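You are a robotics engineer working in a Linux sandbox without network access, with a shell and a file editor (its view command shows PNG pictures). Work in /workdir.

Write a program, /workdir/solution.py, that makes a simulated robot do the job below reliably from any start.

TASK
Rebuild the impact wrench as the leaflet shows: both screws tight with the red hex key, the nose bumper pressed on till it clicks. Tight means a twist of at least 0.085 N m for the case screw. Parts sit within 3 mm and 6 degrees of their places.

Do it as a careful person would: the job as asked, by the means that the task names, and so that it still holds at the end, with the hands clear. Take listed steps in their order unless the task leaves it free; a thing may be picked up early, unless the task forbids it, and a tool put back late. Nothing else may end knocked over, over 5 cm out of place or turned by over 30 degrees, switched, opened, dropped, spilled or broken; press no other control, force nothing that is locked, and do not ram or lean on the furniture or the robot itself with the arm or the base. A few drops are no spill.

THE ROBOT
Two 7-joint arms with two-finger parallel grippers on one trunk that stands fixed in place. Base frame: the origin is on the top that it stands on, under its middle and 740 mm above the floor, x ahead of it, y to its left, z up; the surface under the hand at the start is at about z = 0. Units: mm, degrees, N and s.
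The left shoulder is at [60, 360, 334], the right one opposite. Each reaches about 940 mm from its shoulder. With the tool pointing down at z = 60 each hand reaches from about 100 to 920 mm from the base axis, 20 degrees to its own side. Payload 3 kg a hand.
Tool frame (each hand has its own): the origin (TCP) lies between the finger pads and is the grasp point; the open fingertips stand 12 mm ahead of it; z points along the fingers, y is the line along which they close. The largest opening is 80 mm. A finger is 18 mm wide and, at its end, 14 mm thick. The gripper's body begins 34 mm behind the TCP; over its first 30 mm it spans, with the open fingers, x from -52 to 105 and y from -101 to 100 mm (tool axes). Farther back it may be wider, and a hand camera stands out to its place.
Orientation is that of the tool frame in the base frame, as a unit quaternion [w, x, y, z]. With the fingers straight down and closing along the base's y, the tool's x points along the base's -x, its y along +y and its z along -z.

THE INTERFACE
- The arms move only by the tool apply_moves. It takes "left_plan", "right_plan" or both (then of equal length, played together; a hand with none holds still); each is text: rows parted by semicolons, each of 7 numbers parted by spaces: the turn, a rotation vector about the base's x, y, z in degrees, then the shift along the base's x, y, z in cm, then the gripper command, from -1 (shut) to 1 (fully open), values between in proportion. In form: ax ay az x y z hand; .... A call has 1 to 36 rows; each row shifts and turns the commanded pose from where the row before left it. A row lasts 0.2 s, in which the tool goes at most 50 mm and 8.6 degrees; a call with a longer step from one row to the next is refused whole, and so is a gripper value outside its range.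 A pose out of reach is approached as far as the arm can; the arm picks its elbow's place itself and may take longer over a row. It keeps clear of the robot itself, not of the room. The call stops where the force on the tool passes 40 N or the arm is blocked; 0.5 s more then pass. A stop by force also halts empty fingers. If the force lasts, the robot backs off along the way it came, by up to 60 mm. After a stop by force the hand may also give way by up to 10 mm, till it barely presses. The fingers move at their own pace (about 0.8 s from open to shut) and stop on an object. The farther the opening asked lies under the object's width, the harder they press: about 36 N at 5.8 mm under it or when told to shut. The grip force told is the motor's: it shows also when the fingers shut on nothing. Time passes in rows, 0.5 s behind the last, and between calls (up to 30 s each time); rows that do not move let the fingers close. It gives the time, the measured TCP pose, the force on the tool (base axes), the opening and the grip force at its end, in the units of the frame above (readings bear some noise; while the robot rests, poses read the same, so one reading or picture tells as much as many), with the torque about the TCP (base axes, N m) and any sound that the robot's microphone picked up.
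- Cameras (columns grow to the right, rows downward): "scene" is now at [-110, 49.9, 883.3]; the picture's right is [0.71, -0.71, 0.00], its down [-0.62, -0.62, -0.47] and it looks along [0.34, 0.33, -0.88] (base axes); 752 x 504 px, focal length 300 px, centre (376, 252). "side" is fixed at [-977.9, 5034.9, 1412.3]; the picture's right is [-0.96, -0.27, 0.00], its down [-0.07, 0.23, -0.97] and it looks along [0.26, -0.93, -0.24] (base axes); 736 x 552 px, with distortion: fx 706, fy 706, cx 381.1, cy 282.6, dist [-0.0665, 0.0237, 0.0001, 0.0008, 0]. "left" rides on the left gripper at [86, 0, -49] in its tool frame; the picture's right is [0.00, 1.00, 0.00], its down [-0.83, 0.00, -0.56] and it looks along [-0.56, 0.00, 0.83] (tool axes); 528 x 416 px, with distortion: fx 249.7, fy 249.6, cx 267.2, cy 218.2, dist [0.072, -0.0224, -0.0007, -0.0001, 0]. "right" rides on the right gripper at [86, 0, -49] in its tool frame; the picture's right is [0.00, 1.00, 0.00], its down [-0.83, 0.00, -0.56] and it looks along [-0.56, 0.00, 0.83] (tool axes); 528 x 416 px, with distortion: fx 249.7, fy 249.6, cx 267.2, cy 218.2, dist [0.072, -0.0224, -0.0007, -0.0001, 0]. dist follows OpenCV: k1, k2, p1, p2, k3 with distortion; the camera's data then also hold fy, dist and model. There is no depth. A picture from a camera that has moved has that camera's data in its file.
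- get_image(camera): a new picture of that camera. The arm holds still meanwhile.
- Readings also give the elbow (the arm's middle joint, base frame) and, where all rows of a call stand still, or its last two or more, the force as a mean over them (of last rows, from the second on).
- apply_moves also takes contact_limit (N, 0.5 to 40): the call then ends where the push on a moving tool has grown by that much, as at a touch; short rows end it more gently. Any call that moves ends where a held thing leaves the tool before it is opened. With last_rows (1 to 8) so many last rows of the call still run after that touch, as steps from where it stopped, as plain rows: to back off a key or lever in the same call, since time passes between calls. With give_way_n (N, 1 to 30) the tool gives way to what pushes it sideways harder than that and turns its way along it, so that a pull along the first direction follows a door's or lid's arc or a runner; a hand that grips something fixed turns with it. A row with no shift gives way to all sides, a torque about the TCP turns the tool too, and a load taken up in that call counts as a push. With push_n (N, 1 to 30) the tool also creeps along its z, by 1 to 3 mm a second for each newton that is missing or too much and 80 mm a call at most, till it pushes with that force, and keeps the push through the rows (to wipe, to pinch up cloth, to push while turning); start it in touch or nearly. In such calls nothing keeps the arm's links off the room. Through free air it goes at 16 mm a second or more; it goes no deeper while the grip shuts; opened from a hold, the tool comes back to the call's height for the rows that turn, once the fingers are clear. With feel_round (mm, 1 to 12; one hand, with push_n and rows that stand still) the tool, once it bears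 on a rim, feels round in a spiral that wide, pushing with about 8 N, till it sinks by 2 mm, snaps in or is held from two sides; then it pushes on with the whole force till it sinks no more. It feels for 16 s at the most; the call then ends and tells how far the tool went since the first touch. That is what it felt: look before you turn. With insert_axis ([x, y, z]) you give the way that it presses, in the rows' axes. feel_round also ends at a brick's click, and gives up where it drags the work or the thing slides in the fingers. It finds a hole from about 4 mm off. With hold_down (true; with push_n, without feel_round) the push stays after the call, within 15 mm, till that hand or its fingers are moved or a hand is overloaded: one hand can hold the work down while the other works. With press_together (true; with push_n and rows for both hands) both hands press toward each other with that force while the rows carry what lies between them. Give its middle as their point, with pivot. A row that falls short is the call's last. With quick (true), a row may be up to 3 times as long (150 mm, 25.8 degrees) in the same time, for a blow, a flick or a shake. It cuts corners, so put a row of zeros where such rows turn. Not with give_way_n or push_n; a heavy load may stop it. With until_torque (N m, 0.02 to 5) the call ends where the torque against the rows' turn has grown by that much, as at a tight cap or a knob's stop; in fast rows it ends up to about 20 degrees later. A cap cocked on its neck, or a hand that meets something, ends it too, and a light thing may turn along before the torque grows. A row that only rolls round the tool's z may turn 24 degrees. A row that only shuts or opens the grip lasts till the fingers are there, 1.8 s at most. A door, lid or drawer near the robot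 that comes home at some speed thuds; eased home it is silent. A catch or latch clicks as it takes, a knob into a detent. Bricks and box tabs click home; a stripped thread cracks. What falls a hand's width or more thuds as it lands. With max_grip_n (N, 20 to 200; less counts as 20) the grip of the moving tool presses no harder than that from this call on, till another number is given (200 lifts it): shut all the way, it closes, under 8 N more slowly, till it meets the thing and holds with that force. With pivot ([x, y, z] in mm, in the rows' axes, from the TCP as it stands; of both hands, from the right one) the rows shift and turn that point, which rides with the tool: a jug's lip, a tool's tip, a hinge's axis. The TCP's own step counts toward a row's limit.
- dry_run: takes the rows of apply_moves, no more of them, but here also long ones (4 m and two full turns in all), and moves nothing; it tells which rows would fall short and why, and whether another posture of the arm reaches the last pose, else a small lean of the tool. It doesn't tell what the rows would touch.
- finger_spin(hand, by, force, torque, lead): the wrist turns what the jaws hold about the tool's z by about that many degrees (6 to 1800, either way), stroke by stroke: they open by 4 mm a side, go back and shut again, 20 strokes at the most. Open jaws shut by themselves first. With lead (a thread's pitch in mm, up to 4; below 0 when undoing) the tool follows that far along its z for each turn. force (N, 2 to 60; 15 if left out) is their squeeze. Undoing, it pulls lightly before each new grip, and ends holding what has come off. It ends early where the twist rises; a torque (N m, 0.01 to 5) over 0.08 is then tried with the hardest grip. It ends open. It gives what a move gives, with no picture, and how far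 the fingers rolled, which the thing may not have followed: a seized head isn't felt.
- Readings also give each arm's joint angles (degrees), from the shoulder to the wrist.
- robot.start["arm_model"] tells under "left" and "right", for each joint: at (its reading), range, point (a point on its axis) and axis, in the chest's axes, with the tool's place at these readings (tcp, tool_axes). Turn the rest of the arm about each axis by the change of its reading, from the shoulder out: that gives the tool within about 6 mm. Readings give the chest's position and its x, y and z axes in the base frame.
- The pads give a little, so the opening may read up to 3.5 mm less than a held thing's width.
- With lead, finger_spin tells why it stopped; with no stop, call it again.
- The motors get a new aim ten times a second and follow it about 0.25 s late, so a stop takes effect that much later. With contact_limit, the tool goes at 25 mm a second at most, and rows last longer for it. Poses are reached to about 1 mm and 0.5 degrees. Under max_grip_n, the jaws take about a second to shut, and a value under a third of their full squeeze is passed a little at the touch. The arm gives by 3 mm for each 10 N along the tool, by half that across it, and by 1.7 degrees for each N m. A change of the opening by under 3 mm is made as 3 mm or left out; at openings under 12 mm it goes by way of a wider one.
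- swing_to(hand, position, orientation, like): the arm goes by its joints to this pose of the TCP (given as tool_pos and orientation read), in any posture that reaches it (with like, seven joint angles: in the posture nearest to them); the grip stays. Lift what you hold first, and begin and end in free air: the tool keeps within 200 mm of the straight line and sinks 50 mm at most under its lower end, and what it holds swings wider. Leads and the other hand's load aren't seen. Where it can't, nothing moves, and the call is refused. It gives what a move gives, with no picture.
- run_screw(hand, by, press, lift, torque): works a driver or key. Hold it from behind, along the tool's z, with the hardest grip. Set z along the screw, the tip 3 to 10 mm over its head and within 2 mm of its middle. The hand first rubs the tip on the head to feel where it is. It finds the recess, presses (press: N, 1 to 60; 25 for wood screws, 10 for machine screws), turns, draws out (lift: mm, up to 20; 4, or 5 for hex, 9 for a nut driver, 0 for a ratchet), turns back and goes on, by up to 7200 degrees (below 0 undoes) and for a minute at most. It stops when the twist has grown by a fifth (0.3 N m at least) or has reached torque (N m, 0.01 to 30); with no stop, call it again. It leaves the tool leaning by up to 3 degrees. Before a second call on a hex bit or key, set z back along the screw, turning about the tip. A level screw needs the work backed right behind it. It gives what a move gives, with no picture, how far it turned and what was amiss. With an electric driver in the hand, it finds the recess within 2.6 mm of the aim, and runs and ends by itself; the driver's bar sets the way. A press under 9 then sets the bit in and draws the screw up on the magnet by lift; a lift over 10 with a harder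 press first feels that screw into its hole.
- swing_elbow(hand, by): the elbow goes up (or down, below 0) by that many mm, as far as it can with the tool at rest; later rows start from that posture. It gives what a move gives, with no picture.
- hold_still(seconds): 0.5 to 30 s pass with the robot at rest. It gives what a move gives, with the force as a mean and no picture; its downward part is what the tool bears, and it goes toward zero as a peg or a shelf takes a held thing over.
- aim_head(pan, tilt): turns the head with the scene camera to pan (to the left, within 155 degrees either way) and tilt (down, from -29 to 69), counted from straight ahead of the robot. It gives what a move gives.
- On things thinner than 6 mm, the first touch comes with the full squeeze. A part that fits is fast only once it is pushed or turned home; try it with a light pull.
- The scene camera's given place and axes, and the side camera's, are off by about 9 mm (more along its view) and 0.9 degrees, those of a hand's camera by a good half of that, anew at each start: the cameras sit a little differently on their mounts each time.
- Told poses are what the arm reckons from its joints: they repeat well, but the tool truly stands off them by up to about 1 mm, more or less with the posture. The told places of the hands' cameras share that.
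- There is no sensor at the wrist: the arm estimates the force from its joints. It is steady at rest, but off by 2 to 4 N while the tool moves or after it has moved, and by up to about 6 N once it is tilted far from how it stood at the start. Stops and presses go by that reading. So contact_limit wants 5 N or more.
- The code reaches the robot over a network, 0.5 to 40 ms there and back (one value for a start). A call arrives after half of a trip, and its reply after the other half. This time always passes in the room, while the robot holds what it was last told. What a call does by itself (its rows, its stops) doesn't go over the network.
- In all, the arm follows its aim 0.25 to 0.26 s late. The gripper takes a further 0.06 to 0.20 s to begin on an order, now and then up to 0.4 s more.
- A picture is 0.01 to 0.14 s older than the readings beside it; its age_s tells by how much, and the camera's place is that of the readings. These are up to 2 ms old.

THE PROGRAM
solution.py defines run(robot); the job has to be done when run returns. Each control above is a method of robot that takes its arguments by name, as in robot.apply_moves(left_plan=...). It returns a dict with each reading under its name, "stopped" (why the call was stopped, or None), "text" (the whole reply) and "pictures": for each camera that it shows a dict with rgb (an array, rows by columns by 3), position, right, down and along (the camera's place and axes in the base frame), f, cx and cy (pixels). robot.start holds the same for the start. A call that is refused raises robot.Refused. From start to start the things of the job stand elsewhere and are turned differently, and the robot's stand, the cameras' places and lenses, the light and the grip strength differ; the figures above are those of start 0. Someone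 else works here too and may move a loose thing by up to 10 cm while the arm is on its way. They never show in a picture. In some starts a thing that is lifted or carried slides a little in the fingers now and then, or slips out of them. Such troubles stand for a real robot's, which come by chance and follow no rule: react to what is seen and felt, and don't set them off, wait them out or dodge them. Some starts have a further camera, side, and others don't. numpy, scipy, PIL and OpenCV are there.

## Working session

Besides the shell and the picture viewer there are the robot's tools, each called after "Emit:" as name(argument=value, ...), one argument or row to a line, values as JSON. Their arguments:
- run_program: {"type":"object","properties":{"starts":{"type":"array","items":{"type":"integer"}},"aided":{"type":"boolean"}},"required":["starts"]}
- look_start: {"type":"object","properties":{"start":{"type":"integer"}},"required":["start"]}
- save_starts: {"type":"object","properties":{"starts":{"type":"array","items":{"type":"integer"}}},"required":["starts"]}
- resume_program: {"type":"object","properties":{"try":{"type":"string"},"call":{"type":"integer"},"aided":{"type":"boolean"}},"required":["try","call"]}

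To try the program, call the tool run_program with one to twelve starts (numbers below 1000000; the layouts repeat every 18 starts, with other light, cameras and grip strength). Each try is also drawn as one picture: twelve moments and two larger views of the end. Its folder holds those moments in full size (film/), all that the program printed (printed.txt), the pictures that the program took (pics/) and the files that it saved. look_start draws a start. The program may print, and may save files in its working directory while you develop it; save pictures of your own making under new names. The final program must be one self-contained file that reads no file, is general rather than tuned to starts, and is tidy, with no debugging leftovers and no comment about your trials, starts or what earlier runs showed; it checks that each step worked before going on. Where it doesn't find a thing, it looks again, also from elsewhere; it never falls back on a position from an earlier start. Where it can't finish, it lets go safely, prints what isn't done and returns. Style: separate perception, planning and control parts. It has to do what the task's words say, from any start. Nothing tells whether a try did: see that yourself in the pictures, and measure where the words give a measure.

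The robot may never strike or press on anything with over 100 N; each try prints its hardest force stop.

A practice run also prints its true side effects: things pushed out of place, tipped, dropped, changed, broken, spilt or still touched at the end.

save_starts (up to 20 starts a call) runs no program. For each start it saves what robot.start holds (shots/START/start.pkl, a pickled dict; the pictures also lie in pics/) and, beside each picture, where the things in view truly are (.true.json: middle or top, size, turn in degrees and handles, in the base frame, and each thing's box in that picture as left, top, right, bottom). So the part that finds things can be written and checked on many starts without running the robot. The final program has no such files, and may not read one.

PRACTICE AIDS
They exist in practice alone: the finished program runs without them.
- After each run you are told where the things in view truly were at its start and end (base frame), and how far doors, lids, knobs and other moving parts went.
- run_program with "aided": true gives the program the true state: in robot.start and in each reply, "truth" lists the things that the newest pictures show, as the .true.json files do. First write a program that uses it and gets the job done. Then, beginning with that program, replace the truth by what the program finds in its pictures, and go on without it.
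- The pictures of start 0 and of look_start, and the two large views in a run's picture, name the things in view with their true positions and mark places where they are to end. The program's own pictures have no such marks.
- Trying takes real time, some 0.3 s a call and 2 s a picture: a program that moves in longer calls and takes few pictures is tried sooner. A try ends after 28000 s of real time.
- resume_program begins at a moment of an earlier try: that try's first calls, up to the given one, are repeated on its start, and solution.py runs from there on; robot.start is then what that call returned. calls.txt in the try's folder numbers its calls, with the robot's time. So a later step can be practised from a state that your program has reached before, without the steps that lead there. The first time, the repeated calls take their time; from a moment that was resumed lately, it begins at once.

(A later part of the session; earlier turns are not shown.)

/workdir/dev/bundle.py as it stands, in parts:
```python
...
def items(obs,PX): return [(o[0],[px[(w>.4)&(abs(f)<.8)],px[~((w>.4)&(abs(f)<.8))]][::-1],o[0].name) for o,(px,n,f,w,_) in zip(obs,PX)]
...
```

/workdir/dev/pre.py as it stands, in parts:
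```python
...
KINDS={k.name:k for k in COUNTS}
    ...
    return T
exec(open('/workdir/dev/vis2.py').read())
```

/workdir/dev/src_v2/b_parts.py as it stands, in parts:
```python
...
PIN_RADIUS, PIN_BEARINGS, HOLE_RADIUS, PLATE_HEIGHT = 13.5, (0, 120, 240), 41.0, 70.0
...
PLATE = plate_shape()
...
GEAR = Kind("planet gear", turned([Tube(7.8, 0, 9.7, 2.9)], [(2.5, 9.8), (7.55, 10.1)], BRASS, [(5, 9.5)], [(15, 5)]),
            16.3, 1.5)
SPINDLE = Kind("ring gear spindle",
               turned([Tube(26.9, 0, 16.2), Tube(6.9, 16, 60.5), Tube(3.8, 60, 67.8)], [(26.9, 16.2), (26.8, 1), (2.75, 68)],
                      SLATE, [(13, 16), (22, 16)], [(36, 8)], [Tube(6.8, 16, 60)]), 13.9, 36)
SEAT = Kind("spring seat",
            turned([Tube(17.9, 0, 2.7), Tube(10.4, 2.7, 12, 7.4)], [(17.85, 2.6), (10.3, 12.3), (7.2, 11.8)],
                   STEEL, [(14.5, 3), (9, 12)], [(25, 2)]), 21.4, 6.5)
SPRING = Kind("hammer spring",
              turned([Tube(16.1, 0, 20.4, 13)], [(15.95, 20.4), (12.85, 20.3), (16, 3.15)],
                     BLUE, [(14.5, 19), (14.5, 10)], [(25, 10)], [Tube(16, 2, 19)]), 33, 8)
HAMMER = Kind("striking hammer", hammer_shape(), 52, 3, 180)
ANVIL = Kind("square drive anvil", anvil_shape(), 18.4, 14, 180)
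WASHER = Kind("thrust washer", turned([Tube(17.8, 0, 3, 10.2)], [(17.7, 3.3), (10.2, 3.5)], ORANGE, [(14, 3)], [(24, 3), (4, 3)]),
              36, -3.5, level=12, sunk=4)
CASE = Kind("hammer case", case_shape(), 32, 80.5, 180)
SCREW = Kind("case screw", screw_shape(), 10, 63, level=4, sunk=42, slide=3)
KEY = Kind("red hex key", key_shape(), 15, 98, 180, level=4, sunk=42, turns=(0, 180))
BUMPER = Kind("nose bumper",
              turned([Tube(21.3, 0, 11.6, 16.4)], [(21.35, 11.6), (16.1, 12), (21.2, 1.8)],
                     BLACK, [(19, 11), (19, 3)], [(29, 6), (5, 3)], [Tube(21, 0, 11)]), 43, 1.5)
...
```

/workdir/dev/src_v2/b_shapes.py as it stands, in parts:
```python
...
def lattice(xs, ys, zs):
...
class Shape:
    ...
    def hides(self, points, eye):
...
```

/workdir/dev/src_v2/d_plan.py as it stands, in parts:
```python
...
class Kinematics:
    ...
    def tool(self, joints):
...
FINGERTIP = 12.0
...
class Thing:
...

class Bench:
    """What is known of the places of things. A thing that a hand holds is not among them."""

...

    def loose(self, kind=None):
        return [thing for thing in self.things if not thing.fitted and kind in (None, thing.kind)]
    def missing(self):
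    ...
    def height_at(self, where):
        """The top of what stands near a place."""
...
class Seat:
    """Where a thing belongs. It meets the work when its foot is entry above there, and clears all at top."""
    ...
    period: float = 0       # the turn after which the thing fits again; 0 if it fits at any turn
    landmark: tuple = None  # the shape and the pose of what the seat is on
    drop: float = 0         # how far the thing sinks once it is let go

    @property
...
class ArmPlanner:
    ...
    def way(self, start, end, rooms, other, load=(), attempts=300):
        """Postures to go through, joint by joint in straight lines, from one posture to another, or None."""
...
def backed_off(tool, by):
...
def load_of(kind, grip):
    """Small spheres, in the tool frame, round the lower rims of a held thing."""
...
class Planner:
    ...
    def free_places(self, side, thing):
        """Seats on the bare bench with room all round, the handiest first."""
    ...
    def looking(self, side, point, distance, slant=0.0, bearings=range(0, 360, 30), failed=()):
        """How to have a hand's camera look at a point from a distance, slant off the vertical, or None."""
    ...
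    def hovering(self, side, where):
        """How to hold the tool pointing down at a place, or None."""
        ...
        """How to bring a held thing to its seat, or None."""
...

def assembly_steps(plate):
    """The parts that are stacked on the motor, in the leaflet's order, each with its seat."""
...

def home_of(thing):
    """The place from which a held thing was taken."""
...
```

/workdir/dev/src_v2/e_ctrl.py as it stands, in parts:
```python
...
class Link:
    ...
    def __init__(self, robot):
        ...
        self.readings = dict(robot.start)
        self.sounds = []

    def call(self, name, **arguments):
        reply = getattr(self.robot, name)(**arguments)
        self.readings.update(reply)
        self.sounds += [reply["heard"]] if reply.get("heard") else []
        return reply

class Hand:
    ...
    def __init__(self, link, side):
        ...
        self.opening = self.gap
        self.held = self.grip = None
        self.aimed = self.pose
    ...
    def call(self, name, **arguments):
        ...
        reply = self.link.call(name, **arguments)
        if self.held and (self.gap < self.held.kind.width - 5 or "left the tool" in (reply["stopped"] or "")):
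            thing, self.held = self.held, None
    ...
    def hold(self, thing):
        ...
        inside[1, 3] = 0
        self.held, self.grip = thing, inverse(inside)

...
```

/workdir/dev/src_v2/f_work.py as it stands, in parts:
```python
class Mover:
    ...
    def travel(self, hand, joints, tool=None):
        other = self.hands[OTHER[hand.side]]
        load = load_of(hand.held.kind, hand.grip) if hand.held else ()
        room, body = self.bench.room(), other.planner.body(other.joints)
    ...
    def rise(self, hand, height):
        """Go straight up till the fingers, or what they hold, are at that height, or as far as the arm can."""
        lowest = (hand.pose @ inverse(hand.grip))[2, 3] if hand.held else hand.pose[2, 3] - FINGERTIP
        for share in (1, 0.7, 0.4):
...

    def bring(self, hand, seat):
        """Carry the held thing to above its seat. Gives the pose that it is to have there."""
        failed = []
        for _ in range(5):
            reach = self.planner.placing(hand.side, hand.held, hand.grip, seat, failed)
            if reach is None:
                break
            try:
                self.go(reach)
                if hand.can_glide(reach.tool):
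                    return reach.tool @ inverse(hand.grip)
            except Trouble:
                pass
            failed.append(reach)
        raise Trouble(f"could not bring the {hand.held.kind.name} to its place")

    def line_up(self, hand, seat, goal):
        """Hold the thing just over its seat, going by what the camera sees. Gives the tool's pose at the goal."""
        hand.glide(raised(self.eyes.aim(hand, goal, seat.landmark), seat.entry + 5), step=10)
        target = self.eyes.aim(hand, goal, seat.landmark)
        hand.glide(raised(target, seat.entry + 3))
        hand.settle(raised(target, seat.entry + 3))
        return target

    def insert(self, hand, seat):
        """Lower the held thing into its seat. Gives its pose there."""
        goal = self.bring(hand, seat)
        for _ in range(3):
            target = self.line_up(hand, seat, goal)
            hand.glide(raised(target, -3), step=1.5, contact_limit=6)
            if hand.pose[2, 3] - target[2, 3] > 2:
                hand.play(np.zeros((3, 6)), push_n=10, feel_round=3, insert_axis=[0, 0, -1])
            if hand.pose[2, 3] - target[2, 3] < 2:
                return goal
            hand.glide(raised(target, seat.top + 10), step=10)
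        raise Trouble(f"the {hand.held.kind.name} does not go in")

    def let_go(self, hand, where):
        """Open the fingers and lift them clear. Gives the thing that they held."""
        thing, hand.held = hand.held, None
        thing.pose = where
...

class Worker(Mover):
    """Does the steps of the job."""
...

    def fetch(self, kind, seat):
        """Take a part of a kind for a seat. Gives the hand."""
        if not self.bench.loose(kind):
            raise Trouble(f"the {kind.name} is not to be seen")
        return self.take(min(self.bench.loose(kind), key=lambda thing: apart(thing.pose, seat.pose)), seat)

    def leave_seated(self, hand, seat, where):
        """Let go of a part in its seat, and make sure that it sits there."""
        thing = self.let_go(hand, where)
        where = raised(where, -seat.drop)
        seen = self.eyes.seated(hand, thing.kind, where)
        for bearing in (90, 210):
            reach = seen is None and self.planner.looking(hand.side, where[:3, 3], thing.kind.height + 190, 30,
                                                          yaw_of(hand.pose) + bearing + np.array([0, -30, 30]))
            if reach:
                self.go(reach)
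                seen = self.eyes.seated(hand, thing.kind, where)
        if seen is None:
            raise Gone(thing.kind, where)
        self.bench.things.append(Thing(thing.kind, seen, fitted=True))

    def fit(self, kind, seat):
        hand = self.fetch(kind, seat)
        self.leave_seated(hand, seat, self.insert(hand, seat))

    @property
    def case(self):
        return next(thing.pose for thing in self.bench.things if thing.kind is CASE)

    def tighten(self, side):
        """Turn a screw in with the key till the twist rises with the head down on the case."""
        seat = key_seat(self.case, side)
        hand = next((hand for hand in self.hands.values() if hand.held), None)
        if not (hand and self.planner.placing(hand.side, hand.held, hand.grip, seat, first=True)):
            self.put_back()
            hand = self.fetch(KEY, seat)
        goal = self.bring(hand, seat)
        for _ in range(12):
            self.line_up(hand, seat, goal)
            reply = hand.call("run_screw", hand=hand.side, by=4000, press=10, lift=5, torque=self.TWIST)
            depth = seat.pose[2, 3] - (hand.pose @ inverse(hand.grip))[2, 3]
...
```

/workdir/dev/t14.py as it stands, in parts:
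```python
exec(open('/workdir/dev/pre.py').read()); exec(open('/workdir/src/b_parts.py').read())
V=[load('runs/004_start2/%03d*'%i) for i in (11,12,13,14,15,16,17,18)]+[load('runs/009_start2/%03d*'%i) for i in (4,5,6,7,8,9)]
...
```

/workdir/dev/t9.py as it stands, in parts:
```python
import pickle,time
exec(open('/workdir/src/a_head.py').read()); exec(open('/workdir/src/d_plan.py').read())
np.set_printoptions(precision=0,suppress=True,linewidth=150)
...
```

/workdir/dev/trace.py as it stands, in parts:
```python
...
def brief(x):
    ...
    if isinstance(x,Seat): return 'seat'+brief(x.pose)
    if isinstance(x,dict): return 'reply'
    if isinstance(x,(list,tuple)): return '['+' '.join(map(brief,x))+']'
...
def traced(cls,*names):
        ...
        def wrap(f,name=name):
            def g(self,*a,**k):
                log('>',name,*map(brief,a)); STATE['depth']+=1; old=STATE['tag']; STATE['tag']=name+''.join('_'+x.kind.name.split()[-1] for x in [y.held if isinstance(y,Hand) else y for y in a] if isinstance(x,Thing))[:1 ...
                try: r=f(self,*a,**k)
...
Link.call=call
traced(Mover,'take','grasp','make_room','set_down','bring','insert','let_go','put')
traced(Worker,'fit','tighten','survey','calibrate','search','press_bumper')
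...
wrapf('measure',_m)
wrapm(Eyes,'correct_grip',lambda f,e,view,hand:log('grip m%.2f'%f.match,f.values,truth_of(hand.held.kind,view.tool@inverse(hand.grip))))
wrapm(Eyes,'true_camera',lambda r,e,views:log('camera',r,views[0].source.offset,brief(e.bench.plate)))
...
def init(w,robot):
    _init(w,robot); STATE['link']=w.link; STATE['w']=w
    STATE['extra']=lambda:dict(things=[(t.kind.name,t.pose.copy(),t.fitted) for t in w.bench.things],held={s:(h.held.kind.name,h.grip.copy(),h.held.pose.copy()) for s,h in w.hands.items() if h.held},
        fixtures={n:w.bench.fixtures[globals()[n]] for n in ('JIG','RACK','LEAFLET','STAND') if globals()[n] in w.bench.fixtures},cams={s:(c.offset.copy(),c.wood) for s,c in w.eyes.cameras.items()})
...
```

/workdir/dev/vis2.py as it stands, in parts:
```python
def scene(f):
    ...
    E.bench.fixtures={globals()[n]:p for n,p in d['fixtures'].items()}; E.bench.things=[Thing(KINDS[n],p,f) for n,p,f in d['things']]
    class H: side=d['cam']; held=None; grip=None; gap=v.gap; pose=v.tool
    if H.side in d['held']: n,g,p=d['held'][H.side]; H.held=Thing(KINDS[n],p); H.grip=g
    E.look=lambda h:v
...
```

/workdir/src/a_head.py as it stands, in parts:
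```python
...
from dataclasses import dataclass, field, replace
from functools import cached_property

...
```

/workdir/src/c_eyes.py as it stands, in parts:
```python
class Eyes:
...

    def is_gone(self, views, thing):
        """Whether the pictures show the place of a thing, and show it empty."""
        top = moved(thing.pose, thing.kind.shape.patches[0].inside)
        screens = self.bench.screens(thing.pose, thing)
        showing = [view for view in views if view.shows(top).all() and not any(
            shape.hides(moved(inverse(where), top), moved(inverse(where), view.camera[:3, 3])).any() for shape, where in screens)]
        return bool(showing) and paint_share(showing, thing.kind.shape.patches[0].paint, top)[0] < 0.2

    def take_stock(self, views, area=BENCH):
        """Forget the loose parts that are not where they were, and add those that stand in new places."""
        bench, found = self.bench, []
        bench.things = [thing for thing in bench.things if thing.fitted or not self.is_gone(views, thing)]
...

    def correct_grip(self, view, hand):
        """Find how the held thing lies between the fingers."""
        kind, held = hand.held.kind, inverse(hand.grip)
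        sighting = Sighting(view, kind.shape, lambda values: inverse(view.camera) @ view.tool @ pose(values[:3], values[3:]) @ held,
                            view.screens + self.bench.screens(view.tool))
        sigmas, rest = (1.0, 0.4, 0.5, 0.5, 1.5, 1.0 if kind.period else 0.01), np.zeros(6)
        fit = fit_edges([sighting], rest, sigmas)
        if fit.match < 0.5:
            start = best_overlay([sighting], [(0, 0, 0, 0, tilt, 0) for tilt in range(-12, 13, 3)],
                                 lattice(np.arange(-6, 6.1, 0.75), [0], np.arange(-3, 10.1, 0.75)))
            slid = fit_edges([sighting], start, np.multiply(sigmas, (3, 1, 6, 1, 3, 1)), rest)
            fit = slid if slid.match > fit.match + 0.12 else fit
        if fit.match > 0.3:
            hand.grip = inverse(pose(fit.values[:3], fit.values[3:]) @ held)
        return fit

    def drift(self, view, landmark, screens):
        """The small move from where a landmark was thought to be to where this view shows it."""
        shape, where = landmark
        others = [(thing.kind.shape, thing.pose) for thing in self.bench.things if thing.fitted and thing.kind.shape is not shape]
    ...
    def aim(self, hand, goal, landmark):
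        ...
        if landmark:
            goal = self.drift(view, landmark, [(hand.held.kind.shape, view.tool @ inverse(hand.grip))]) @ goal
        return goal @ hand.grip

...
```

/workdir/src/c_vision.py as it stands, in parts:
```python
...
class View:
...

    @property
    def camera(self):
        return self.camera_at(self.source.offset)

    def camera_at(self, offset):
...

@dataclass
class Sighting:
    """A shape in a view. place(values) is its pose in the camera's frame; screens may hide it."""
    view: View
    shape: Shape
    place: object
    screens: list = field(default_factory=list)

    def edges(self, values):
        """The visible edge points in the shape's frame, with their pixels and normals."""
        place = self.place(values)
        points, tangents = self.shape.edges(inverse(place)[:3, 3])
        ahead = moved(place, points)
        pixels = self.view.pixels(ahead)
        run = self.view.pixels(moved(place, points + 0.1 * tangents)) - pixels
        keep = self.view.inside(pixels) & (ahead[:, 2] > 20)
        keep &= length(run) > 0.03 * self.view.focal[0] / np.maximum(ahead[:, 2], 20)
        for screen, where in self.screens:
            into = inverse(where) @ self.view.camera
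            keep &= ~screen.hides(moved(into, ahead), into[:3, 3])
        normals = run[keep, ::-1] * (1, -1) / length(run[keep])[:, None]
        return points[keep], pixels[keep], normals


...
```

```bash
cd /workdir; cat > dev/ed.py <<'E'
V='/workdir/src/c_vision.py'; Y='/workdir/src/c_eyes.py'; W='/workdir/src/f_work.py'; C='/workdir/src/e_ctrl.py'; P='/workdir/src/d_plan.py'; B='/workdir/src/b_parts.py'; S='/workdir/src/b_shapes.py'; A='/workdir/src/a_head.py'; T='/workdir/dev/trace.py'
def sub(f,a,b,n=1):
    s=open(f).read(); assert s.count(a)>=1,(f,a); open(f,'w').write(s.replace(a,b) if n==0 else s.replace(a,b,n))
def span(f,a,z,b):
    """replace from a up to (not including) z; z None = to the end"""
    s=open(f).read(); i=s.index(a); j=len(s) if z is None else s.index(z,i+1); open(f,'w').write(s[:i]+b+s[j:])
E
python3 - <<'E'
exec(open('/workdir/dev/ed.py').read())
sub(A,'from functools import cached_property','from functools import cached_property, partial')
span(Y,'    def is_gone','    def take_stock','''    def is_gone(self, views, thing):
        """Whether the pictures show the place of a thing from above, and show it empty."""
        top = moved(thing.pose, thing.kind.shape.patches[0].inside)
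        screens = self.bench.screens(thing.pose, thing)
        showing = [view for view in views
                   if apart(view.camera, thing.pose) < view.camera[2, 3] - top[0, 2] and view.shows(top).all() and not any(
                       shape.hides(moved(inverse(where), top), moved(inverse(where), view.camera[:3, 3])).any()
                       for shape, where in screens)]
        return bool(showing) and paint_share(showing, thing.kind.shape.patches[0].paint, top)[0] < 0.2

''')
span(Y,'    def correct_grip','    def drift','''    def correct_grip(self, view, hand):
        """Find how the held thing lies between the fingers: about as it was taken, unless it has slid or swung."""
        load = hand.load
        sighting = Sighting(view, load.kind.shape, lambda values: inverse(view.camera) @ view.tool @ load.place(values),
                            view.screens + self.bench.screens(view.tool))
        sigmas = np.array((0.7, 0.4, 0.5, 0.5, 1.5, 1.0 if load.kind.period else 0.01))
        fit = fit_edges([sighting], load.slide, sigmas, np.zeros(6))
        if fit.match < 0.5:
            swings = [(0, 0, 0, 0, swing, 0) for swing in (*range(-12, 13, 3), *range(-66, -12, 6), *range(18, 67, 6))]
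            start = best_overlay(sighting, swings, lattice(np.arange(-6, 6.1, 0.75), [0], np.arange(-3, 10.1, 0.75)))
            slid = fit_edges([sighting], start, sigmas * (3, 1, 6, 1, 3, 1), start * (0, 0, 0, 0, 1, 0))
            if slid.match > max(0.35, fit.match + 0.12):
                hand.load = Load(load.thing, load.place(slid.values))
                return slid
        if fit.match > 0.3:
            load.slide = fit.values
        return fit

''')
sub(Y,'[(hand.held.kind.shape, view.tool @ inverse(hand.grip))]','[(hand.load.kind.shape, view.tool @ inverse(hand.load.grip))]')
sub(Y,'return goal @ hand.grip','return goal @ hand.load.grip')
sub(P,'''class Bench:
''','''@dataclass
class Load:
    """A thing in the fingers: its pose in the tool frame when it was taken, and its slide since then."""
    thing: Thing
    taken: np.ndarray
    slide: np.ndarray = field(default_factory=lambda: np.zeros(6))

    @property
    def kind(self):
        return self.thing.kind

    def place(self, slide):
        """Its pose in the tool frame after a shift, and a turn about the place where the pads touch it."""
        return nudged(pose((0, 0, 6)), slide) @ pose((0, 0, -6)) @ self.taken

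    @property
    def grip(self):
        """The pose of the tool in the thing's frame."""
        return inverse(self.place(self.slide))


class Bench:
''')
sub(P,'''    def loose(self''','''    def resolve(self, seat):
        """A seat that is given in the frame of its base, in the robot's frame."""
        where = next((thing.pose for thing in self.things if thing.fitted and thing.kind.shape is seat.base), self.plate)
        return replace(seat, pose=where @ seat.pose, landmark=(seat.base, where))

    def loose(self''')
sub(P,'''    landmark: tuple = None  # the shape and the pose of what the seat is on
    drop: float = 0         # how far the thing sinks once it is let go
''','''    base: Shape = PLATE     # what the seat is on
    drop: float = 0         # how far the thing sinks once it is let go
    landmark: tuple = None  # the shape and the pose of the base, once they are known
''')
span(P,'def assembly_steps','def home_of','''# The parts in the leaflet's order, each with its seat.
ASSEMBLY = [
    *((GEAR, Seat(standing(PIN_RADIUS * heading(bearing)), 12, 12)) for bearing in PIN_BEARINGS),
    (SPINDLE, Seat(standing((0, 0, 0)), 12, 12)),
    (SEAT, Seat(standing((0, 0, 16.7)), 51, 51)),
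    (SPRING, Seat(standing((0, 0, 20)), 48, 48)),
    (HAMMER, Seat(standing((0, 0, 41), 90), 27, 27, 180)),
    (ANVIL, Seat(standing((0, 0, 61), 90), 8, 8, 180)),
    (WASHER, Seat(standing((0, 0, 11)), 39, 39, base=ANVIL.shape, drop=3.5)),
    (CASE, Seat(standing((0, 0, 0), 90), 110, 110, 180)),
    *((SCREW, Seat(standing((x, 0, -1)), 60, 111, base=CASE.shape)) for x in (HOLE_RADIUS, -HOLE_RADIUS)),
]
SCREW_HEADS = [Seat(standing((x, 0, 71)), 1, 39, base=CASE.shape) for x in (HOLE_RADIUS, -HOLE_RADIUS)]
NOSE = Seat(standing((0, 0, 79)), 12, 31, base=CASE.shape)


''')
sub(C,'self.held = self.grip = None','self.load = None')
span(C,'        if self.held and (self.gap','        return reply','''        if self.load and (self.gap < self.load.kind.width - 5 or "left the tool" in (reply["stopped"] or "")):
            load, self.load = self.load, None
            raise Gone(load.kind, self.pose)
''')
sub(C,'self.held, self.grip = thing, inverse(inside)','self.load = Load(thing, inside)')
sub(C,'''    @property
    def force(self):
        return self.reading("contact_force")
''','''    @property
    def held_pose(self):
        return self.pose @ inverse(self.load.grip)
''')
sub(W,'load = load_of(hand.held.kind, hand.grip) if hand.held else ()','load = load_of(hand.load.kind, hand.load.grip) if hand.load else ()')
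sub(W,'lowest = (hand.pose @ inverse(hand.grip))[2, 3] if hand.held else','lowest = hand.held_pose[2, 3] if hand.load else')
span(W,'    def bring','class Worker','''    def bring(self, hand, seat):
        """Carry the held thing to above its seat. Gives the pose that it is to have there."""
        failed = []
        for _ in range(5):
            reach = self.planner.placing(hand.side, hand.load.thing, hand.load.grip, seat, failed)
            if reach is None:
                break
            try:
                self.go(reach)
                if hand.can_glide(reach.tool):
                    return reach.tool @ inverse(hand.load.grip)
            except Trouble:
                pass
            failed.append(reach)
        raise Trouble(f"could not bring the {hand.load.kind.name} to its place")

    def line_up(self, hand, seat):
        """Hold the thing just over its seat, going by what the camera sees. Gives the tool's pose at the seat."""
        for _ in range(3):
            goal, grip = self.bring(hand, seat), hand.load.grip
            target = self.eyes.aim(hand, goal, seat.landmark)
            if length(turn_between(grip, hand.load.grip)) < 5:
                hand.glide(raised(target, seat.entry + 5), step=10)
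                target = self.eyes.aim(hand, goal, seat.landmark)
            if length(turn_between(grip, hand.load.grip)) < 5:
                hand.glide(raised(target, seat.entry + 3))
                hand.settle(raised(target, seat.entry + 3))
                return target
            self.rise(hand, seat.pose[2, 3] + seat.top + 20)
        raise Trouble(f"the {hand.load.kind.name} keeps turning in the fingers")

    def insert(self, hand, seat):
        """Lower the held thing into its seat. Gives its pose there."""
        for _ in range(3):
            target = self.line_up(hand, seat)
            hand.glide(raised(target, -3), step=1.5, contact_limit=6)
            if hand.pose[2, 3] - target[2, 3] > 2:
                hand.play(np.zeros((3, 6)), push_n=10, feel_round=3, insert_axis=[0, 0, -1])
            if hand.pose[2, 3] - target[2, 3] < 2:
                return target @ inverse(hand.load.grip)
            hand.glide(raised(target, seat.top + 10), step=10)
        raise Trouble(f"the {hand.load.kind.name} does not go in")

    def let_go(self, hand, where):
        """Open the fingers and lift them clear. Gives the thing that they held."""
        thing, hand.load = hand.load.thing, None
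        thing.pose = where
        hand.set_fingers(thing.kind.release)
        hand.glide(raised(hand.pose, 15), step=8)
        self.rise(hand, max(125, self.bench.height_at(where) + 25, where[2, 3] + thing.kind.height + 25))
        return thing

    def put(self, hand, seat):
        """Leave the held thing loose at a place on the bench or in its holder."""
        thing = self.let_go(hand, self.insert(hand, seat))
        self.bench.things.append(thing)
        if not self.eyes.find(hand, thing):
            raise Gone(thing.kind, thing.pose)

    def set_down(self, hand):
        for seat in self.planner.free_places(hand.side, hand.load.thing):
            if self.planner.placing(hand.side, hand.load.thing, hand.load.grip, seat, first=True):
                return self.put(hand, seat)
        raise Trouble(f"there is no free place for the {hand.load.kind.name}")

    def lay_down(self, hand):
        """Lower the held thing, however it lies in the fingers, till it meets a free place of the bench."""
        kind = hand.load.kind
        for seat in self.planner.free_places(hand.side, hand.load.thing):
            reach = self.planner.hovering(hand.side, raised(seat.pose, kind.height + 40))
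            if reach:
                self.go(reach)
                hand.glide(raised(reach.tool, FINGERTIP - reach.tool[2, 3]), step=3, contact_limit=6)
                self.let_go(hand, seat.pose)
                raise Gone(kind, seat.pose)

    def put_back(self):
        """Leave what the hands hold where it was taken from, or else on the bench."""
        for hand in self.hands.values():
            try:
                if hand.load:
                    self.put(hand, home_of(hand.load.thing))
            except Trouble:
                if hand.load:
                    self.lay_down(hand)


''')
span(W,'    def fetch',None,'''    def fetch(self, kind, seat):
        """Take a part of a kind for a seat. Gives the hand."""
        if not self.bench.loose(kind):
            self.search()
        if not self.bench.loose(kind):
            raise Trouble(f"the {kind.name} is not to be seen")
        return self.take(min(self.bench.loose(kind), key=lambda thing: apart(thing.pose, seat.pose)), seat)

    def confirm(self, hand, kind, where):
        """Look, from several sides if need be, whether a part sits at a pose. If so, it counts as fitted."""
        seen = self.eyes.seated(hand, kind, where)
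        for bearing in (90, 210):
            reach = seen is None and self.planner.looking(hand.side, where[:3, 3], kind.height + 190, 30,
                                                          yaw_of(hand.pose) + bearing + np.array([0, -30, 30]))
            if reach:
                self.go(reach)
                seen = self.eyes.seated(hand, kind, where)
        if seen is not None:
            self.bench.things.append(Thing(kind, seen, fitted=True))
        return seen is not None

    def leave_seated(self, hand, seat, where):
        """Let go of a part in its seat, and make sure that it sits there."""
        kind = self.let_go(hand, where).kind
        if not self.confirm(hand, kind, raised(where, -seat.drop)):
            raise Gone(kind, where)

    def fit(self, kind, seat):
        """Put a part in its seat, unless it has got there by itself."""
        seat = self.bench.resolve(seat)
        near = self.hands["left" if seat.pose[1, 3] > 0 else "right"]
        if not (kind in self.bench.missing() and self.confirm(near, kind, raised(seat.pose, -seat.drop))):
            hand = self.fetch(kind, seat)
            self.leave_seated(hand, seat, self.insert(hand, seat))

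    def tighten(self, seat):
        """Turn a screw in with the key till the twist rises with the head down on the case."""
        seat = self.bench.resolve(seat)
        hand = next((hand for hand in self.hands.values() if hand.load), None)
        if not (hand and self.planner.placing(hand.side, hand.load.thing, hand.load.grip, seat, first=True)):
            self.put_back()
            hand = self.fetch(KEY, seat)
        for _ in range(12):
            self.line_up(hand, seat)
            reply = hand.call("run_screw", hand=hand.side, by=4000, press=10, lift=5, torque=self.TWIST)
            depth = seat.pose[2, 3] - hand.held_pose[2, 3]
            hand.glide(backed_off(hand.pose, max(depth, 0) + 8), step=4)
            self.rise(hand, seat.pose[2, 3] + seat.top + 10)
            if "twist" in (reply["stopped"] or "") and depth > 6:
                return
        raise Trouble("a screw does not come tight")

    def press_bumper(self):
        """Press the bumper over the nose, harder each time, till it clicks."""
        seat = self.bench.resolve(NOSE)
        hand = self.fetch(BUMPER, seat)
        for limit in (6, 34, 38):
            target = self.line_up(hand, seat)
            self.link.sounds.clear()
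            hand.glide(raised(target, -3 - limit / 3), step=1.2, contact_limit=limit)
            for force in (16, 22, 29):
                if not self.link.clicked:
                    hand.play(np.zeros((8, 6)), push_n=force)
            if self.link.clicked:
                return self.leave_seated(hand, seat, target @ inverse(hand.load.grip))
            hand.glide(raised(target, seat.top + 10), step=10)
        raise Trouble("the nose bumper does not click on")

    def persist(self, step):
        """Do a step. After a mishap, put things in order and do it again."""
        mishap = None
        for _ in range(6):
            try:
                if isinstance(mishap, Gone):
                    for hand in self.hands.values():
                        self.rise(hand, 130)
                    self.search(mishap.place)
                elif mishap:
                    self.put_back()
                return step()
            except (Gone, Trouble) as error:
                mishap = error
        raise Trouble(str(mishap))

    def withdraw(self):
        """Let go of what is still held, and take both arms out of the way."""
        for move in (self.put_back, *(partial(self.park, hand) for hand in self.hands.values())):
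            try:
                move()
            except (Gone, Trouble) as error:
                print(f"While leaving: {error}")

    def steps(self):
        """The job, as words and what does them."""
        return [("find the parts", self.survey),
                *((f"fit a {kind.name}", partial(self.fit, kind, seat)) for kind, seat in ASSEMBLY),
                *(("tighten a case screw", partial(self.tighten, seat)) for seat in SCREW_HEADS),
                ("put the key back", self.put_back),
                ("press the nose bumper on", self.press_bumper)]


def run(robot):
    worker = Worker(robot)
    steps = worker.steps()
    try:
        while steps:
            worker.persist(steps[0][1])
            steps.pop(0)
    except Trouble as trouble:
        print(f"Stopped because {trouble}. Not done: {'; '.join(words for words, _ in steps)}.")
    worker.withdraw()
''')
sub(C,'''        self.sounds = []
''','''        self.sounds = []

    @property
    def clicked(self):
        return any("snap" in sound or "click" in sound for sound in self.sounds)
''')
sub(T,'y.held if isinstance(y,Hand) else y','(y.load and y.load.thing) if isinstance(y,Hand) else y')
sub(T,"truth_of(hand.held.kind,view.tool@inverse(hand.grip))","truth_of(hand.load.kind,view.tool@inverse(hand.load.grip))")
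sub(T,"held={s:(h.held.kind.name,h.grip.copy(),h.held.pose.copy()) for s,h in w.hands.items() if h.held}","held={s:(h.load.kind.name,h.load.grip.copy(),h.load.thing.pose.copy()) for s,h in w.hands.items() if h.load}")
sub(T,"'let_go','put')","'let_go','put','lay_down')")
sub(T,"    if isinstance(x,dict)","    if isinstance(x,Shape): return 'shape'\n    if isinstance(x,dict)")
sub('/workdir/dev/vis2.py',"held=None; grip=None;","load=None;")
sub('/workdir/dev/vis2.py',"H.held=Thing(KINDS[n],p); H.grip=g","H.load=Load(Thing(KINDS[n],p),inverse(g))")
open(T,'a').write('''
def true_thing(kind,where):
    T=[t for t in STATE['link'].readings.get('truth',[]) if t['name']==kind.name]
    c=moved(where,(0,0,kind.height/2))
    return min(T,key=lambda t:length(c-t['centre'])) if T else None
def _lined(target,w,hand,seat):
    kind=hand.load.kind; t=true_thing(kind,hand.held_pose); v=STATE.get('view'); y0=STATE.get('y0')
    if t and seat.landmark and y0 is not None:
        err=moved(v.tool@inverse(hand.load.grip),(0,0,kind.height/2))-t['centre']; goal=target@inverse(hand.load.grip)
        spots=[np.array((285,y0,0))+d for d in ([PIN_RADIUS*heading(a) for a in PIN_BEARINGS] if kind is GEAR else [(0,41,0),(0,-41,0)] if kind in(SCREW,KEY) else [(0,0,0)])]
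        miss=min(((goal[:3,3]-err-s)[:2] for s in spots),key=length); R=target[:2,:2]
        log('MISS',kind.name.split()[-1],hand.side[0],'%.2f'%length(miss),'tool %.2f %.2f'%tuple(R.T@miss),'grip %.2f %.2f'%tuple(R.T@-err[:2]),'tilt %.1f'%t['tilt'])
wrapm(Mover,'line_up',_lined)
def _looked(v,e,hand):
    STATE['view']=v
    for t in STATE['link'].readings.get('truth',[]):
        if t['name']=='thrust washer' and 'y0' not in STATE: STATE['y0']=round((t['centre'][1]+125)/50)*50
wrapm(Eyes,'look',_looked)
''')
E
grep -n "held\b\|hand\.grip" src/*.py | grep -v '"""' ; bash dev/mk.sh; python3 - <<'E'
exec(open('/workdir/dev/pre.py').read())
for f in ('0418','0420','0425'):
    try: v,E,H=scene('/workdir/runs/027_start38/%s*'%f)
    except Exception as e: print(f,e); continue
    t0=time.time(); fit=E.correct_grip(v,H); print(f,fit,tilt_of(v.tool@inverse(H.load.grip)),time.time()-t0)
v,E,H=scene('/workdir/runs/027_start37/0043*')
for dx,dy in ((0,0),(3,0),(-3,2),(0,-4)):
    w,m=judge([v],GEAR.shape,standing((318.5+dx,37.5+dy,0)),[],5,(0,)); print(w[:2,3],m)
print([t['centre'] for t in v.d['truth'] if 'gear'==t['name'][-4:]])
E
```

```text
src/b_parts.py:152:    slide: float = 0        # how far off the middle of the pads it is best held
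0418 Fit(values=array([  0.51,  -0.06,   0.24,  -0.04, -47.38,  -0.  ]), match=0.4619604999643653, count=116) 47.44470353725583 0.19205427169799805
0420 Fit(values=array([ -0.19,  -0.05,   0.33,  -0.07, -46.28,  -0.  ]), match=0.5611503457017788, count=114) 46.35228988353559 0.20887970924377441
0425 Fit(values=array([ -0.76,  -0.  ,   0.17,  -0.02, -49.88,  -0.  ]), match=0.59542948492659, count=114) 49.505637011950895 0.21660351753234863
[318.44  36.66] 0.6140389842715519
[318.46  36.66] 0.6148817755614793
[318.43  36.68] 0.6145899208068883
[318.44  36.63] 0.6171980385366496
[[342.0, 285.0, 5.0], [319.0, 37.0, 5.0], [466.0, 53.0, 5.0]]
```

Emit:
run_program(
  starts=[41,44,45,46,49,51],
  aided=true,
)

```text
start 41: the program ran to its end; ended at 537 s after 419 calls; force stops 1, the hardest at 40 N; side effects: none; picture: runs/028_start41/film.png
truly, at the start (base frame, mm): planet gear middle [347.0, -264.0, 5.0], turned -118.0 degrees; ring gear spindle middle [387.0, 24.0, 34.0], turned 171.0 degrees; spring seat middle [164.0, -22.0, 6.0], turned -73.0 degrees; hammer spring middle [171.0, 251.0, 11.0], turned 80.0 degrees; striking hammer middle [179.0, 139.0, 13.0], turned -146.0 degrees; square drive anvil middle [411.0, 97.0, 25.0], turned 143.0 degrees; thrust washer middle [290.0, -225.0, 14.0], turned -90.0 degrees; hammer case middle [419.0, -265.0, 46.0], turned 82.0 degrees; nose bumper middle [100.0, -226.0, 6.0], turned 10.0 degrees; red hex key middle [225.0, -410.0, 62.0], turned 0.0 degrees; leaflet middle [657.0, -159.0, 133.0], turned -96.0 degrees
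truly, at the end (base frame, mm): ring gear spindle middle [285.0, -100.0, 104.0], turned 172.0 degrees; hammer spring middle [286.0, -99.0, 100.0], turned 130.0 degrees; striking hammer middle [286.0, -100.0, 125.0], turned -91.0 degrees; square drive anvil middle [285.0, -100.0, 155.0], turned 90.0 degrees; hammer case middle [285.0, -100.0, 116.0], turned 89.0 degrees; case screw middle [285.0, -141.0, 105.0], turned 122.0 degrees; nose bumper middle [100.0, -226.0, 6.0], turned 10.0 degrees; cross plate middle [235.0, 1044.0, 29.0], turned -90.0 degrees; cross plate middle [235.0, 1088.0, 29.0], turned -90.0 degrees; cross plate middle [235.0, 1132.0, 29.0], turned -90.0 degrees; cross plate middle [235.0, 1176.0, 29.0], turned -90.0 degrees
t178 #129 Trouble the planet gear does not go in
t528 #410 Trouble the left arm cannot go that way: it found no way there; nothing moved
t528 #410 Trouble there is no room for the hand
t528 #411 Trouble the left arm cannot go that way: it found no way there; nothing moved
t528 #411 Trouble there is no room for the hand
t528 #412 Trouble the left arm cannot go that way: it found no way there; nothing moved
t528 #412 Trouble there is no room for the hand
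t528 #413 Trouble the left arm cannot go that way: it found no way there; nothing moved
t528 #413 Trouble there is no room for the hand
t528 #414 Trouble the left arm cannot go that way: it found no way there; nothing moved
t528 #414 Trouble there is no room for the hand
t528 #415 Trouble the left arm cannot go that way: it found no way there; nothing moved
t528 #415 Trouble there is no room for the hand
t528 #415 Trouble there is no room for the hand
Stopped because there is no room for the hand. Not done: tighten a case screw; tighten a case screw; put the key back; press the nose bumper on.

start 44: the program ran to its end; ended at 382 s after 239 calls; force stops 5, the hardest at 328 N; side effects: none; picture: runs/028_start44/film.png
truly, at the start (base frame, mm): planet gear middle [176.0, 58.0, 5.0], turned 53.0 degrees; planet gear middle [495.0, 120.0, 5.0], turned 45.0 degrees; planet gear middle [476.0, 302.0, 5.0], turned -18.0 degrees; ring gear spindle middle [186.0, 225.0, 34.0], turned -31.0 degrees; spring seat middle [264.0, 419.0, 6.0], turned 125.0 degrees; hammer spring middle [204.0, 332.0, 11.0], turned -144.0 degrees; striking hammer middle [379.0, 12.0, 13.0], turned -32.0 degrees; square drive anvil middle [185.0, 137.0, 25.0], turned 66.0 degrees; thrust washer middle [290.0, -25.0, 14.0], turned -90.0 degrees; hammer case middle [408.0, -295.0, 46.0], turned -101.0 degrees; nose bumper middle [387.0, -74.0, 6.0], turned -161.0 degrees; leaflet middle [653.0, -22.0, 133.0], turned -98.0 degrees; red hex key middle [225.0, -210.0, 62.0], turned 0.0 degrees
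truly, at the end (base frame, mm): planet gear middle [299.0, 100.0, 75.0], turned 171.0 degrees; planet gear middle [263.0, 121.0, 75.0], turned 156.0 degrees; planet gear middle [435.0, 343.0, 5.0], turned -18.0 degrees; ring gear spindle middle [186.0, 225.0, 34.0], turned -31.0 degrees; spring seat middle [264.0, 419.0, 6.0], turned 125.0 degrees; hammer spring middle [204.0, 332.0, 11.0], turned -144.0 degrees; striking hammer middle [379.0, 12.0, 13.0], turned -32.0 degrees; square drive anvil middle [185.0, 137.0, 25.0], turned 66.0 degrees; thrust washer middle [290.0, -25.0, 14.0], turned -90.0 degrees; hammer case middle [408.0, -295.0, 46.0], turned -101.0 degrees; nose bumper middle [387.0, -74.0, 6.0], turned -161.0 degrees; pump strainer middle [340.0, -1170.0, 26.0], turned -90.0 degrees
t164 #102 Gone the planet gear does not stay where it is meant to be
t261 #160 Trouble the right arm was stopped: stopped (right hand): the force on the tool passed its limit at 138 N (the readings are from after the stop); the commanded pose is now the measured one
t262 #162 Trouble the right arm was stopped: stopped (right hand): the force on the tool passed its limit at 40 N (the readings are from after the stop); the commanded pose is now the measured one
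t263 #164 Trouble the right arm was stopped: stopped (right hand): the force on the tool passed its limit at 40 N (the readings are from after the stop); the commanded pose is now the measured one
t288 #179 Gone the planet gear does not stay where it is meant to be
t377 #236 Trouble the right arm was stopped: stopped (right hand): the force on the tool passed its limit at 328 N (the readings are from after the stop); the commanded pose is now the measured one
t377 #236 Trouble the right arm was stopped: stopped (right hand): the force on the tool passed its limit at 328 N (the readings are from after the stop); the commanded pose is now the measured one
Stopped because the right arm was stopped: stopped (right hand): the force on the tool passed its limit at 328 N (the readings are from after the stop); the commanded pose is now the measured one. Not done: fit a planet gear; fit a planet gear; fit a ring gear spindle; fit a spring seat; fit a hammer spring; fit a striking hammer; fit a square drive anvil; fit a thrust washer; fit a hammer case; fit a case screw; fit a case screw; tighten a case screw; tighten a case screw; put the key back; press the nose bumper on.
t377 #237 Trouble the left arm was stopped: stopped (right hand): the force on the tool passed its limit at 47 N (the readings are from after the stop); the commanded pose is now the measured one
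While leaving: the left arm was stopped: stopped (right hand): the force on the tool passed its limit at 47 N (the readings are from after the stop); the commanded pose is now the measured one

start 45: the program ran to its end; ended at 642 s after 413 calls; force stops 0; side effects: none; picture: runs/028_start45/film.png
truly, at the start (base frame, mm): planet gear middle [403.0, 47.0, 5.0], turned -4.0 degrees; planet gear middle [372.0, 221.0, 5.0], turned -35.0 degrees; planet gear middle [491.0, 53.0, 5.0], turned 37.0 degrees; ring gear spindle middle [149.0, -251.0, 34.0], turned -38.0 degrees; spring seat middle [166.0, 53.0, 6.0], turned 146.0 degrees; hammer spring middle [83.0, 73.0, 11.0], turned -110.0 degrees; striking hammer middle [262.0, 212.0, 13.0], turned -115.0 degrees; square drive anvil middle [158.0, 281.0, 25.0], turned 173.0 degrees; thrust washer middle [290.0, -225.0, 14.0], turned -90.0 degrees; hammer case middle [166.0, -116.0, 46.0], turned -122.0 degrees; nose bumper middle [412.0, -257.0, 6.0], turned 42.0 degrees; leaflet middle [663.0, -81.0, 133.0], turned -95.0 degrees; red hex key middle [225.0, -410.0, 62.0], turned 0.0 degrees
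truly, at the end (base frame, mm): ring gear spindle middle [284.0, -101.0, 104.0], turned -100.0 degrees; hammer spring middle [284.0, -101.0, 100.0], turned -168.0 degrees; striking hammer middle [285.0, -101.0, 125.0], turned 91.0 degrees; square drive anvil middle [285.0, -101.0, 155.0], turned -89.0 degrees; thrust washer middle [285.0, -101.0, 140.0], turned -120.0 degrees; hammer case middle [285.0, -100.0, 116.0], turned -90.0 degrees; case screw middle [285.0, -141.0, 105.0], turned 120.0 degrees; nose bumper middle [412.0, -257.0, 6.0], turned 42.0 degrees; cross plate middle [235.0, 1044.0, 29.0], turned -90.0 degrees; cross plate middle [235.0, 1088.0, 29.0], turned -90.0 degrees; cross plate middle [235.0, 1132.0, 29.0], turned -90.0 degrees; cross plate middle [235.0, 1176.0, 29.0], turned -90.0 degrees
t395 #233 Trouble the striking hammer does not go in
t395 #233 Trouble could not bring the striking hammer to its place
t408 #240 Gone the striking hammer does not stay where it is meant to be
t635 #411 Trouble there is no room for the hand
t635 #411 Trouble there is no room for the hand
t635 #411 Trouble there is no room for the hand
t635 #411 Trouble there is no room for the hand
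t635 #411 Trouble there is no room for the hand
t635 #411 Trouble there is no room for the hand
t635 #411 Trouble there is no room for the hand
Stopped because there is no room for the hand. Not done: tighten a case screw; tighten a case screw; put the key back; press the nose bumper on.

start 46: the program ran to its end; ended at 423 s after 307 calls; force stops 0; side effects: none; picture: runs/028_start46/film.png
truly, at the start (base frame, mm): planet gear middle [143.0, 2.0, 5.0], turned -152.0 degrees; planet gear middle [345.0, -228.0, 5.0], turned 105.0 degrees; planet gear middle [192.0, -134.0, 5.0], turned -89.0 degrees; ring gear spindle middle [113.0, 147.0, 34.0], turned 54.0 degrees; spring seat middle [214.0, -33.0, 6.0], turned -40.0 degrees; hammer spring middle [306.0, 66.0, 11.0], turned -152.0 degrees; striking hammer middle [435.0, -234.0, 13.0], turned -138.0 degrees; square drive anvil middle [302.0, 139.0, 25.0], turned 22.0 degrees; thrust washer middle [290.0, -225.0, 14.0], turned -90.0 degrees; hammer case middle [401.0, 25.0, 46.0], turned -169.0 degrees; nose bumper middle [444.0, -373.0, 6.0], turned 79.0 degrees; red hex key middle [225.0, -410.0, 62.0], turned 0.0 degrees; leaflet middle [648.0, -82.0, 133.0], turned -81.0 degrees
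truly, at the end (base frame, mm): planet gear middle [278.0, -111.0, 75.0], turned -14.0 degrees; planet gear middle [279.0, -88.0, 75.0], turned 136.0 degrees; planet gear middle [298.0, -100.0, 75.0], turned -4.0 degrees; ring gear spindle middle [287.0, -100.0, 104.0], turned 38.0 degrees; spring seat middle [287.0, -100.0, 93.0], turned -26.0 degrees; hammer spring middle [287.0, -99.0, 101.0], turned -153.0 degrees; striking hammer middle [383.0, -345.0, 13.0], turned -20.0 degrees; square drive anvil middle [302.0, 139.0, 25.0], turned 22.0 degrees; thrust washer middle [290.0, -225.0, 14.0], turned -90.0 degrees; hammer case middle [401.0, 25.0, 46.0], turned -169.0 degrees; case screw middle [225.0, -335.0, 40.0], turned -90.0 degrees; nose bumper middle [444.0, -373.0, 6.0], turned 79.0 degrees; cross plate middle [235.0, 1044.0, 29.0], turned -90.0 degrees
t332 #233 Trouble the striking hammer does not go in
t352 #253 Gone the striking hammer does not stay where it is meant to be
t373 #270 Gone the striking hammer does not stay where it is meant to be
t387 #280 Gone the striking hammer does not stay where it is meant to be
t401 #292 Gone the striking hammer does not stay where it is meant to be
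t416 #304 Gone the striking hammer does not stay where it is meant to be
t416 #304 Trouble the striking hammer does not stay where it is meant to be
Stopped because the striking hammer does not stay where it is meant to be. Not done: fit a striking hammer; fit a square drive anvil; fit a thrust washer; fit a hammer case; fit a case screw; fit a case screw; tighten a case screw; tighten a case screw; put the key back; press the nose bumper on.

start 49: the program ran to its end; ended at 520 s after 384 calls; force stops 0; side effects: none; picture: runs/028_start49/film.png
truly, at the start (base frame, mm): planet gear middle [233.0, 81.0, 5.0], turned -104.0 degrees; planet gear middle [180.0, -75.0, 5.0], turned 46.0 degrees; planet gear middle [307.0, 69.0, 5.0], turned -124.0 degrees; ring gear spindle middle [172.0, -183.0, 34.0], turned 107.0 degrees; spring seat middle [90.0, 175.0, 6.0], turned -9.0 degrees; hammer spring middle [360.0, 279.0, 11.0], turned -112.0 degrees; striking hammer middle [338.0, 142.0, 13.0], turned -111.0 degrees; square drive anvil middle [247.0, 140.0, 25.0], turned 41.0 degrees; thrust washer middle [290.0, -225.0, 14.0], turned -90.0 degrees; hammer case middle [435.0, -348.0, 46.0], turned -98.0 degrees; nose bumper middle [322.0, -384.0, 6.0], turned -34.0 degrees; red hex key middle [225.0, -410.0, 62.0], turned 0.0 degrees; leaflet middle [620.0, -132.0, 133.0], turned -93.0 degrees
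truly, at the end (base frame, mm): square drive anvil middle [285.0, -101.0, 155.0], turned 90.0 degrees; hammer case middle [286.0, -100.0, 116.0], turned -90.0 degrees; case screw middle [285.0, -141.0, 105.0], turned 105.0 degrees; nose bumper middle [322.0, -384.0, 6.0], turned -34.0 degrees; cross plate middle [235.0, 1044.0, 29.0], turned -90.0 degrees; cross plate middle [235.0, 1132.0, 29.0], turned -90.0 degrees; cross plate middle [235.0, 1176.0, 29.0], turned -90.0 degrees
t146 #99 Gone the planet gear does not stay where it is meant to be
t349 #265 Trouble the right arm cannot go that way: it found no way there; nothing moved
t349 #267 Trouble the right arm cannot go that way: it found no way there; nothing moved
t511 #382 Trouble there is no room for the hand
t511 #382 Trouble there is no room for the hand
t511 #382 Trouble there is no room for the hand
t511 #382 Trouble there is no room for the hand
t511 #382 Trouble there is no room for the hand
t511 #382 Trouble there is no room for the hand
t511 #382 Trouble there is no room for the hand
Stopped because there is no room for the hand. Not done: tighten a case screw; tighten a case screw; put the key back; press the nose bumper on.

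start 51: the program ran to its end; ended at 476 s after 352 calls; force stops 0; side effects: none; picture: runs/028_start51/film.png
truly, at the start (base frame, mm): planet gear middle [164.0, 170.0, 5.0], turned 9.0 degrees; planet gear middle [527.0, -54.0, 5.0], turned 62.0 degrees; planet gear middle [286.0, 190.0, 5.0], turned -177.0 degrees; ring gear spindle middle [193.0, -236.0, 35.0], turned -10.0 degrees; spring seat middle [513.0, 134.0, 6.0], turned 171.0 degrees; hammer spring middle [195.0, 57.0, 11.0], turned -115.0 degrees; striking hammer middle [366.0, 66.0, 13.0], turned -76.0 degrees; square drive anvil middle [447.0, 50.0, 25.0], turned -8.0 degrees; thrust washer middle [290.0, -225.0, 14.0], turned -90.0 degrees; hammer case middle [155.0, -111.0, 46.0], turned 70.0 degrees; case screw middle [225.0, -285.0, 40.0], turned -90.0 degrees; case screw middle [225.0, -335.0, 40.0], turned -90.0 degrees; nose bumper middle [352.0, -245.0, 6.0], turned -119.0 degrees; red hex key middle [225.0, -410.0, 62.0], turned 0.0 degrees; leaflet middle [660.0, -168.0, 133.0], turned -90.0 degrees
truly, at the end (base frame, mm): planet gear middle [278.0, -111.0, 75.0], turned 70.0 degrees; planet gear middle [299.0, -100.0, 75.0], turned 73.0 degrees; planet gear middle [278.0, -88.0, 75.0], turned 105.0 degrees; ring gear spindle middle [285.0, -99.0, 104.0], turned 20.0 degrees; spring seat middle [285.0, -99.0, 92.0], turned -130.0 degrees; hammer spring middle [286.0, -98.0, 100.0], turned -100.0 degrees; striking hammer middle [285.0, -100.0, 125.0], turned -90.0 degrees; square drive anvil middle [285.0, -100.0, 155.0], turned -90.0 degrees; thrust washer middle [285.0, -100.0, 140.0], turned -45.0 degrees; hammer case middle [285.0, -100.0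, 116.0], turned 91.0 degrees; case screw middle [285.0, -59.0, 105.0], turned -50.0 degrees; case screw middle [285.0, -141.0, 105.0], turned 120.0 degrees; nose bumper middle [352.0, -245.0, 6.0], turned -119.0 degrees; cross plate middle [235.0, 1044.0, 29.0], turned -90.0 degrees
t469 #350 Trouble there is no room for the hand
t469 #350 Trouble there is no room for the hand
t469 #350 Trouble there is no room for the hand
t469 #350 Trouble there is no room for the hand
t469 #350 Trouble there is no room for the hand
t469 #350 Trouble there is no room for the hand
t469 #350 Trouble there is no room for the hand
Stopped because there is no room for the hand. Not done: tighten a case screw; tighten a case screw; put the key back; press the nose bumper on.
```

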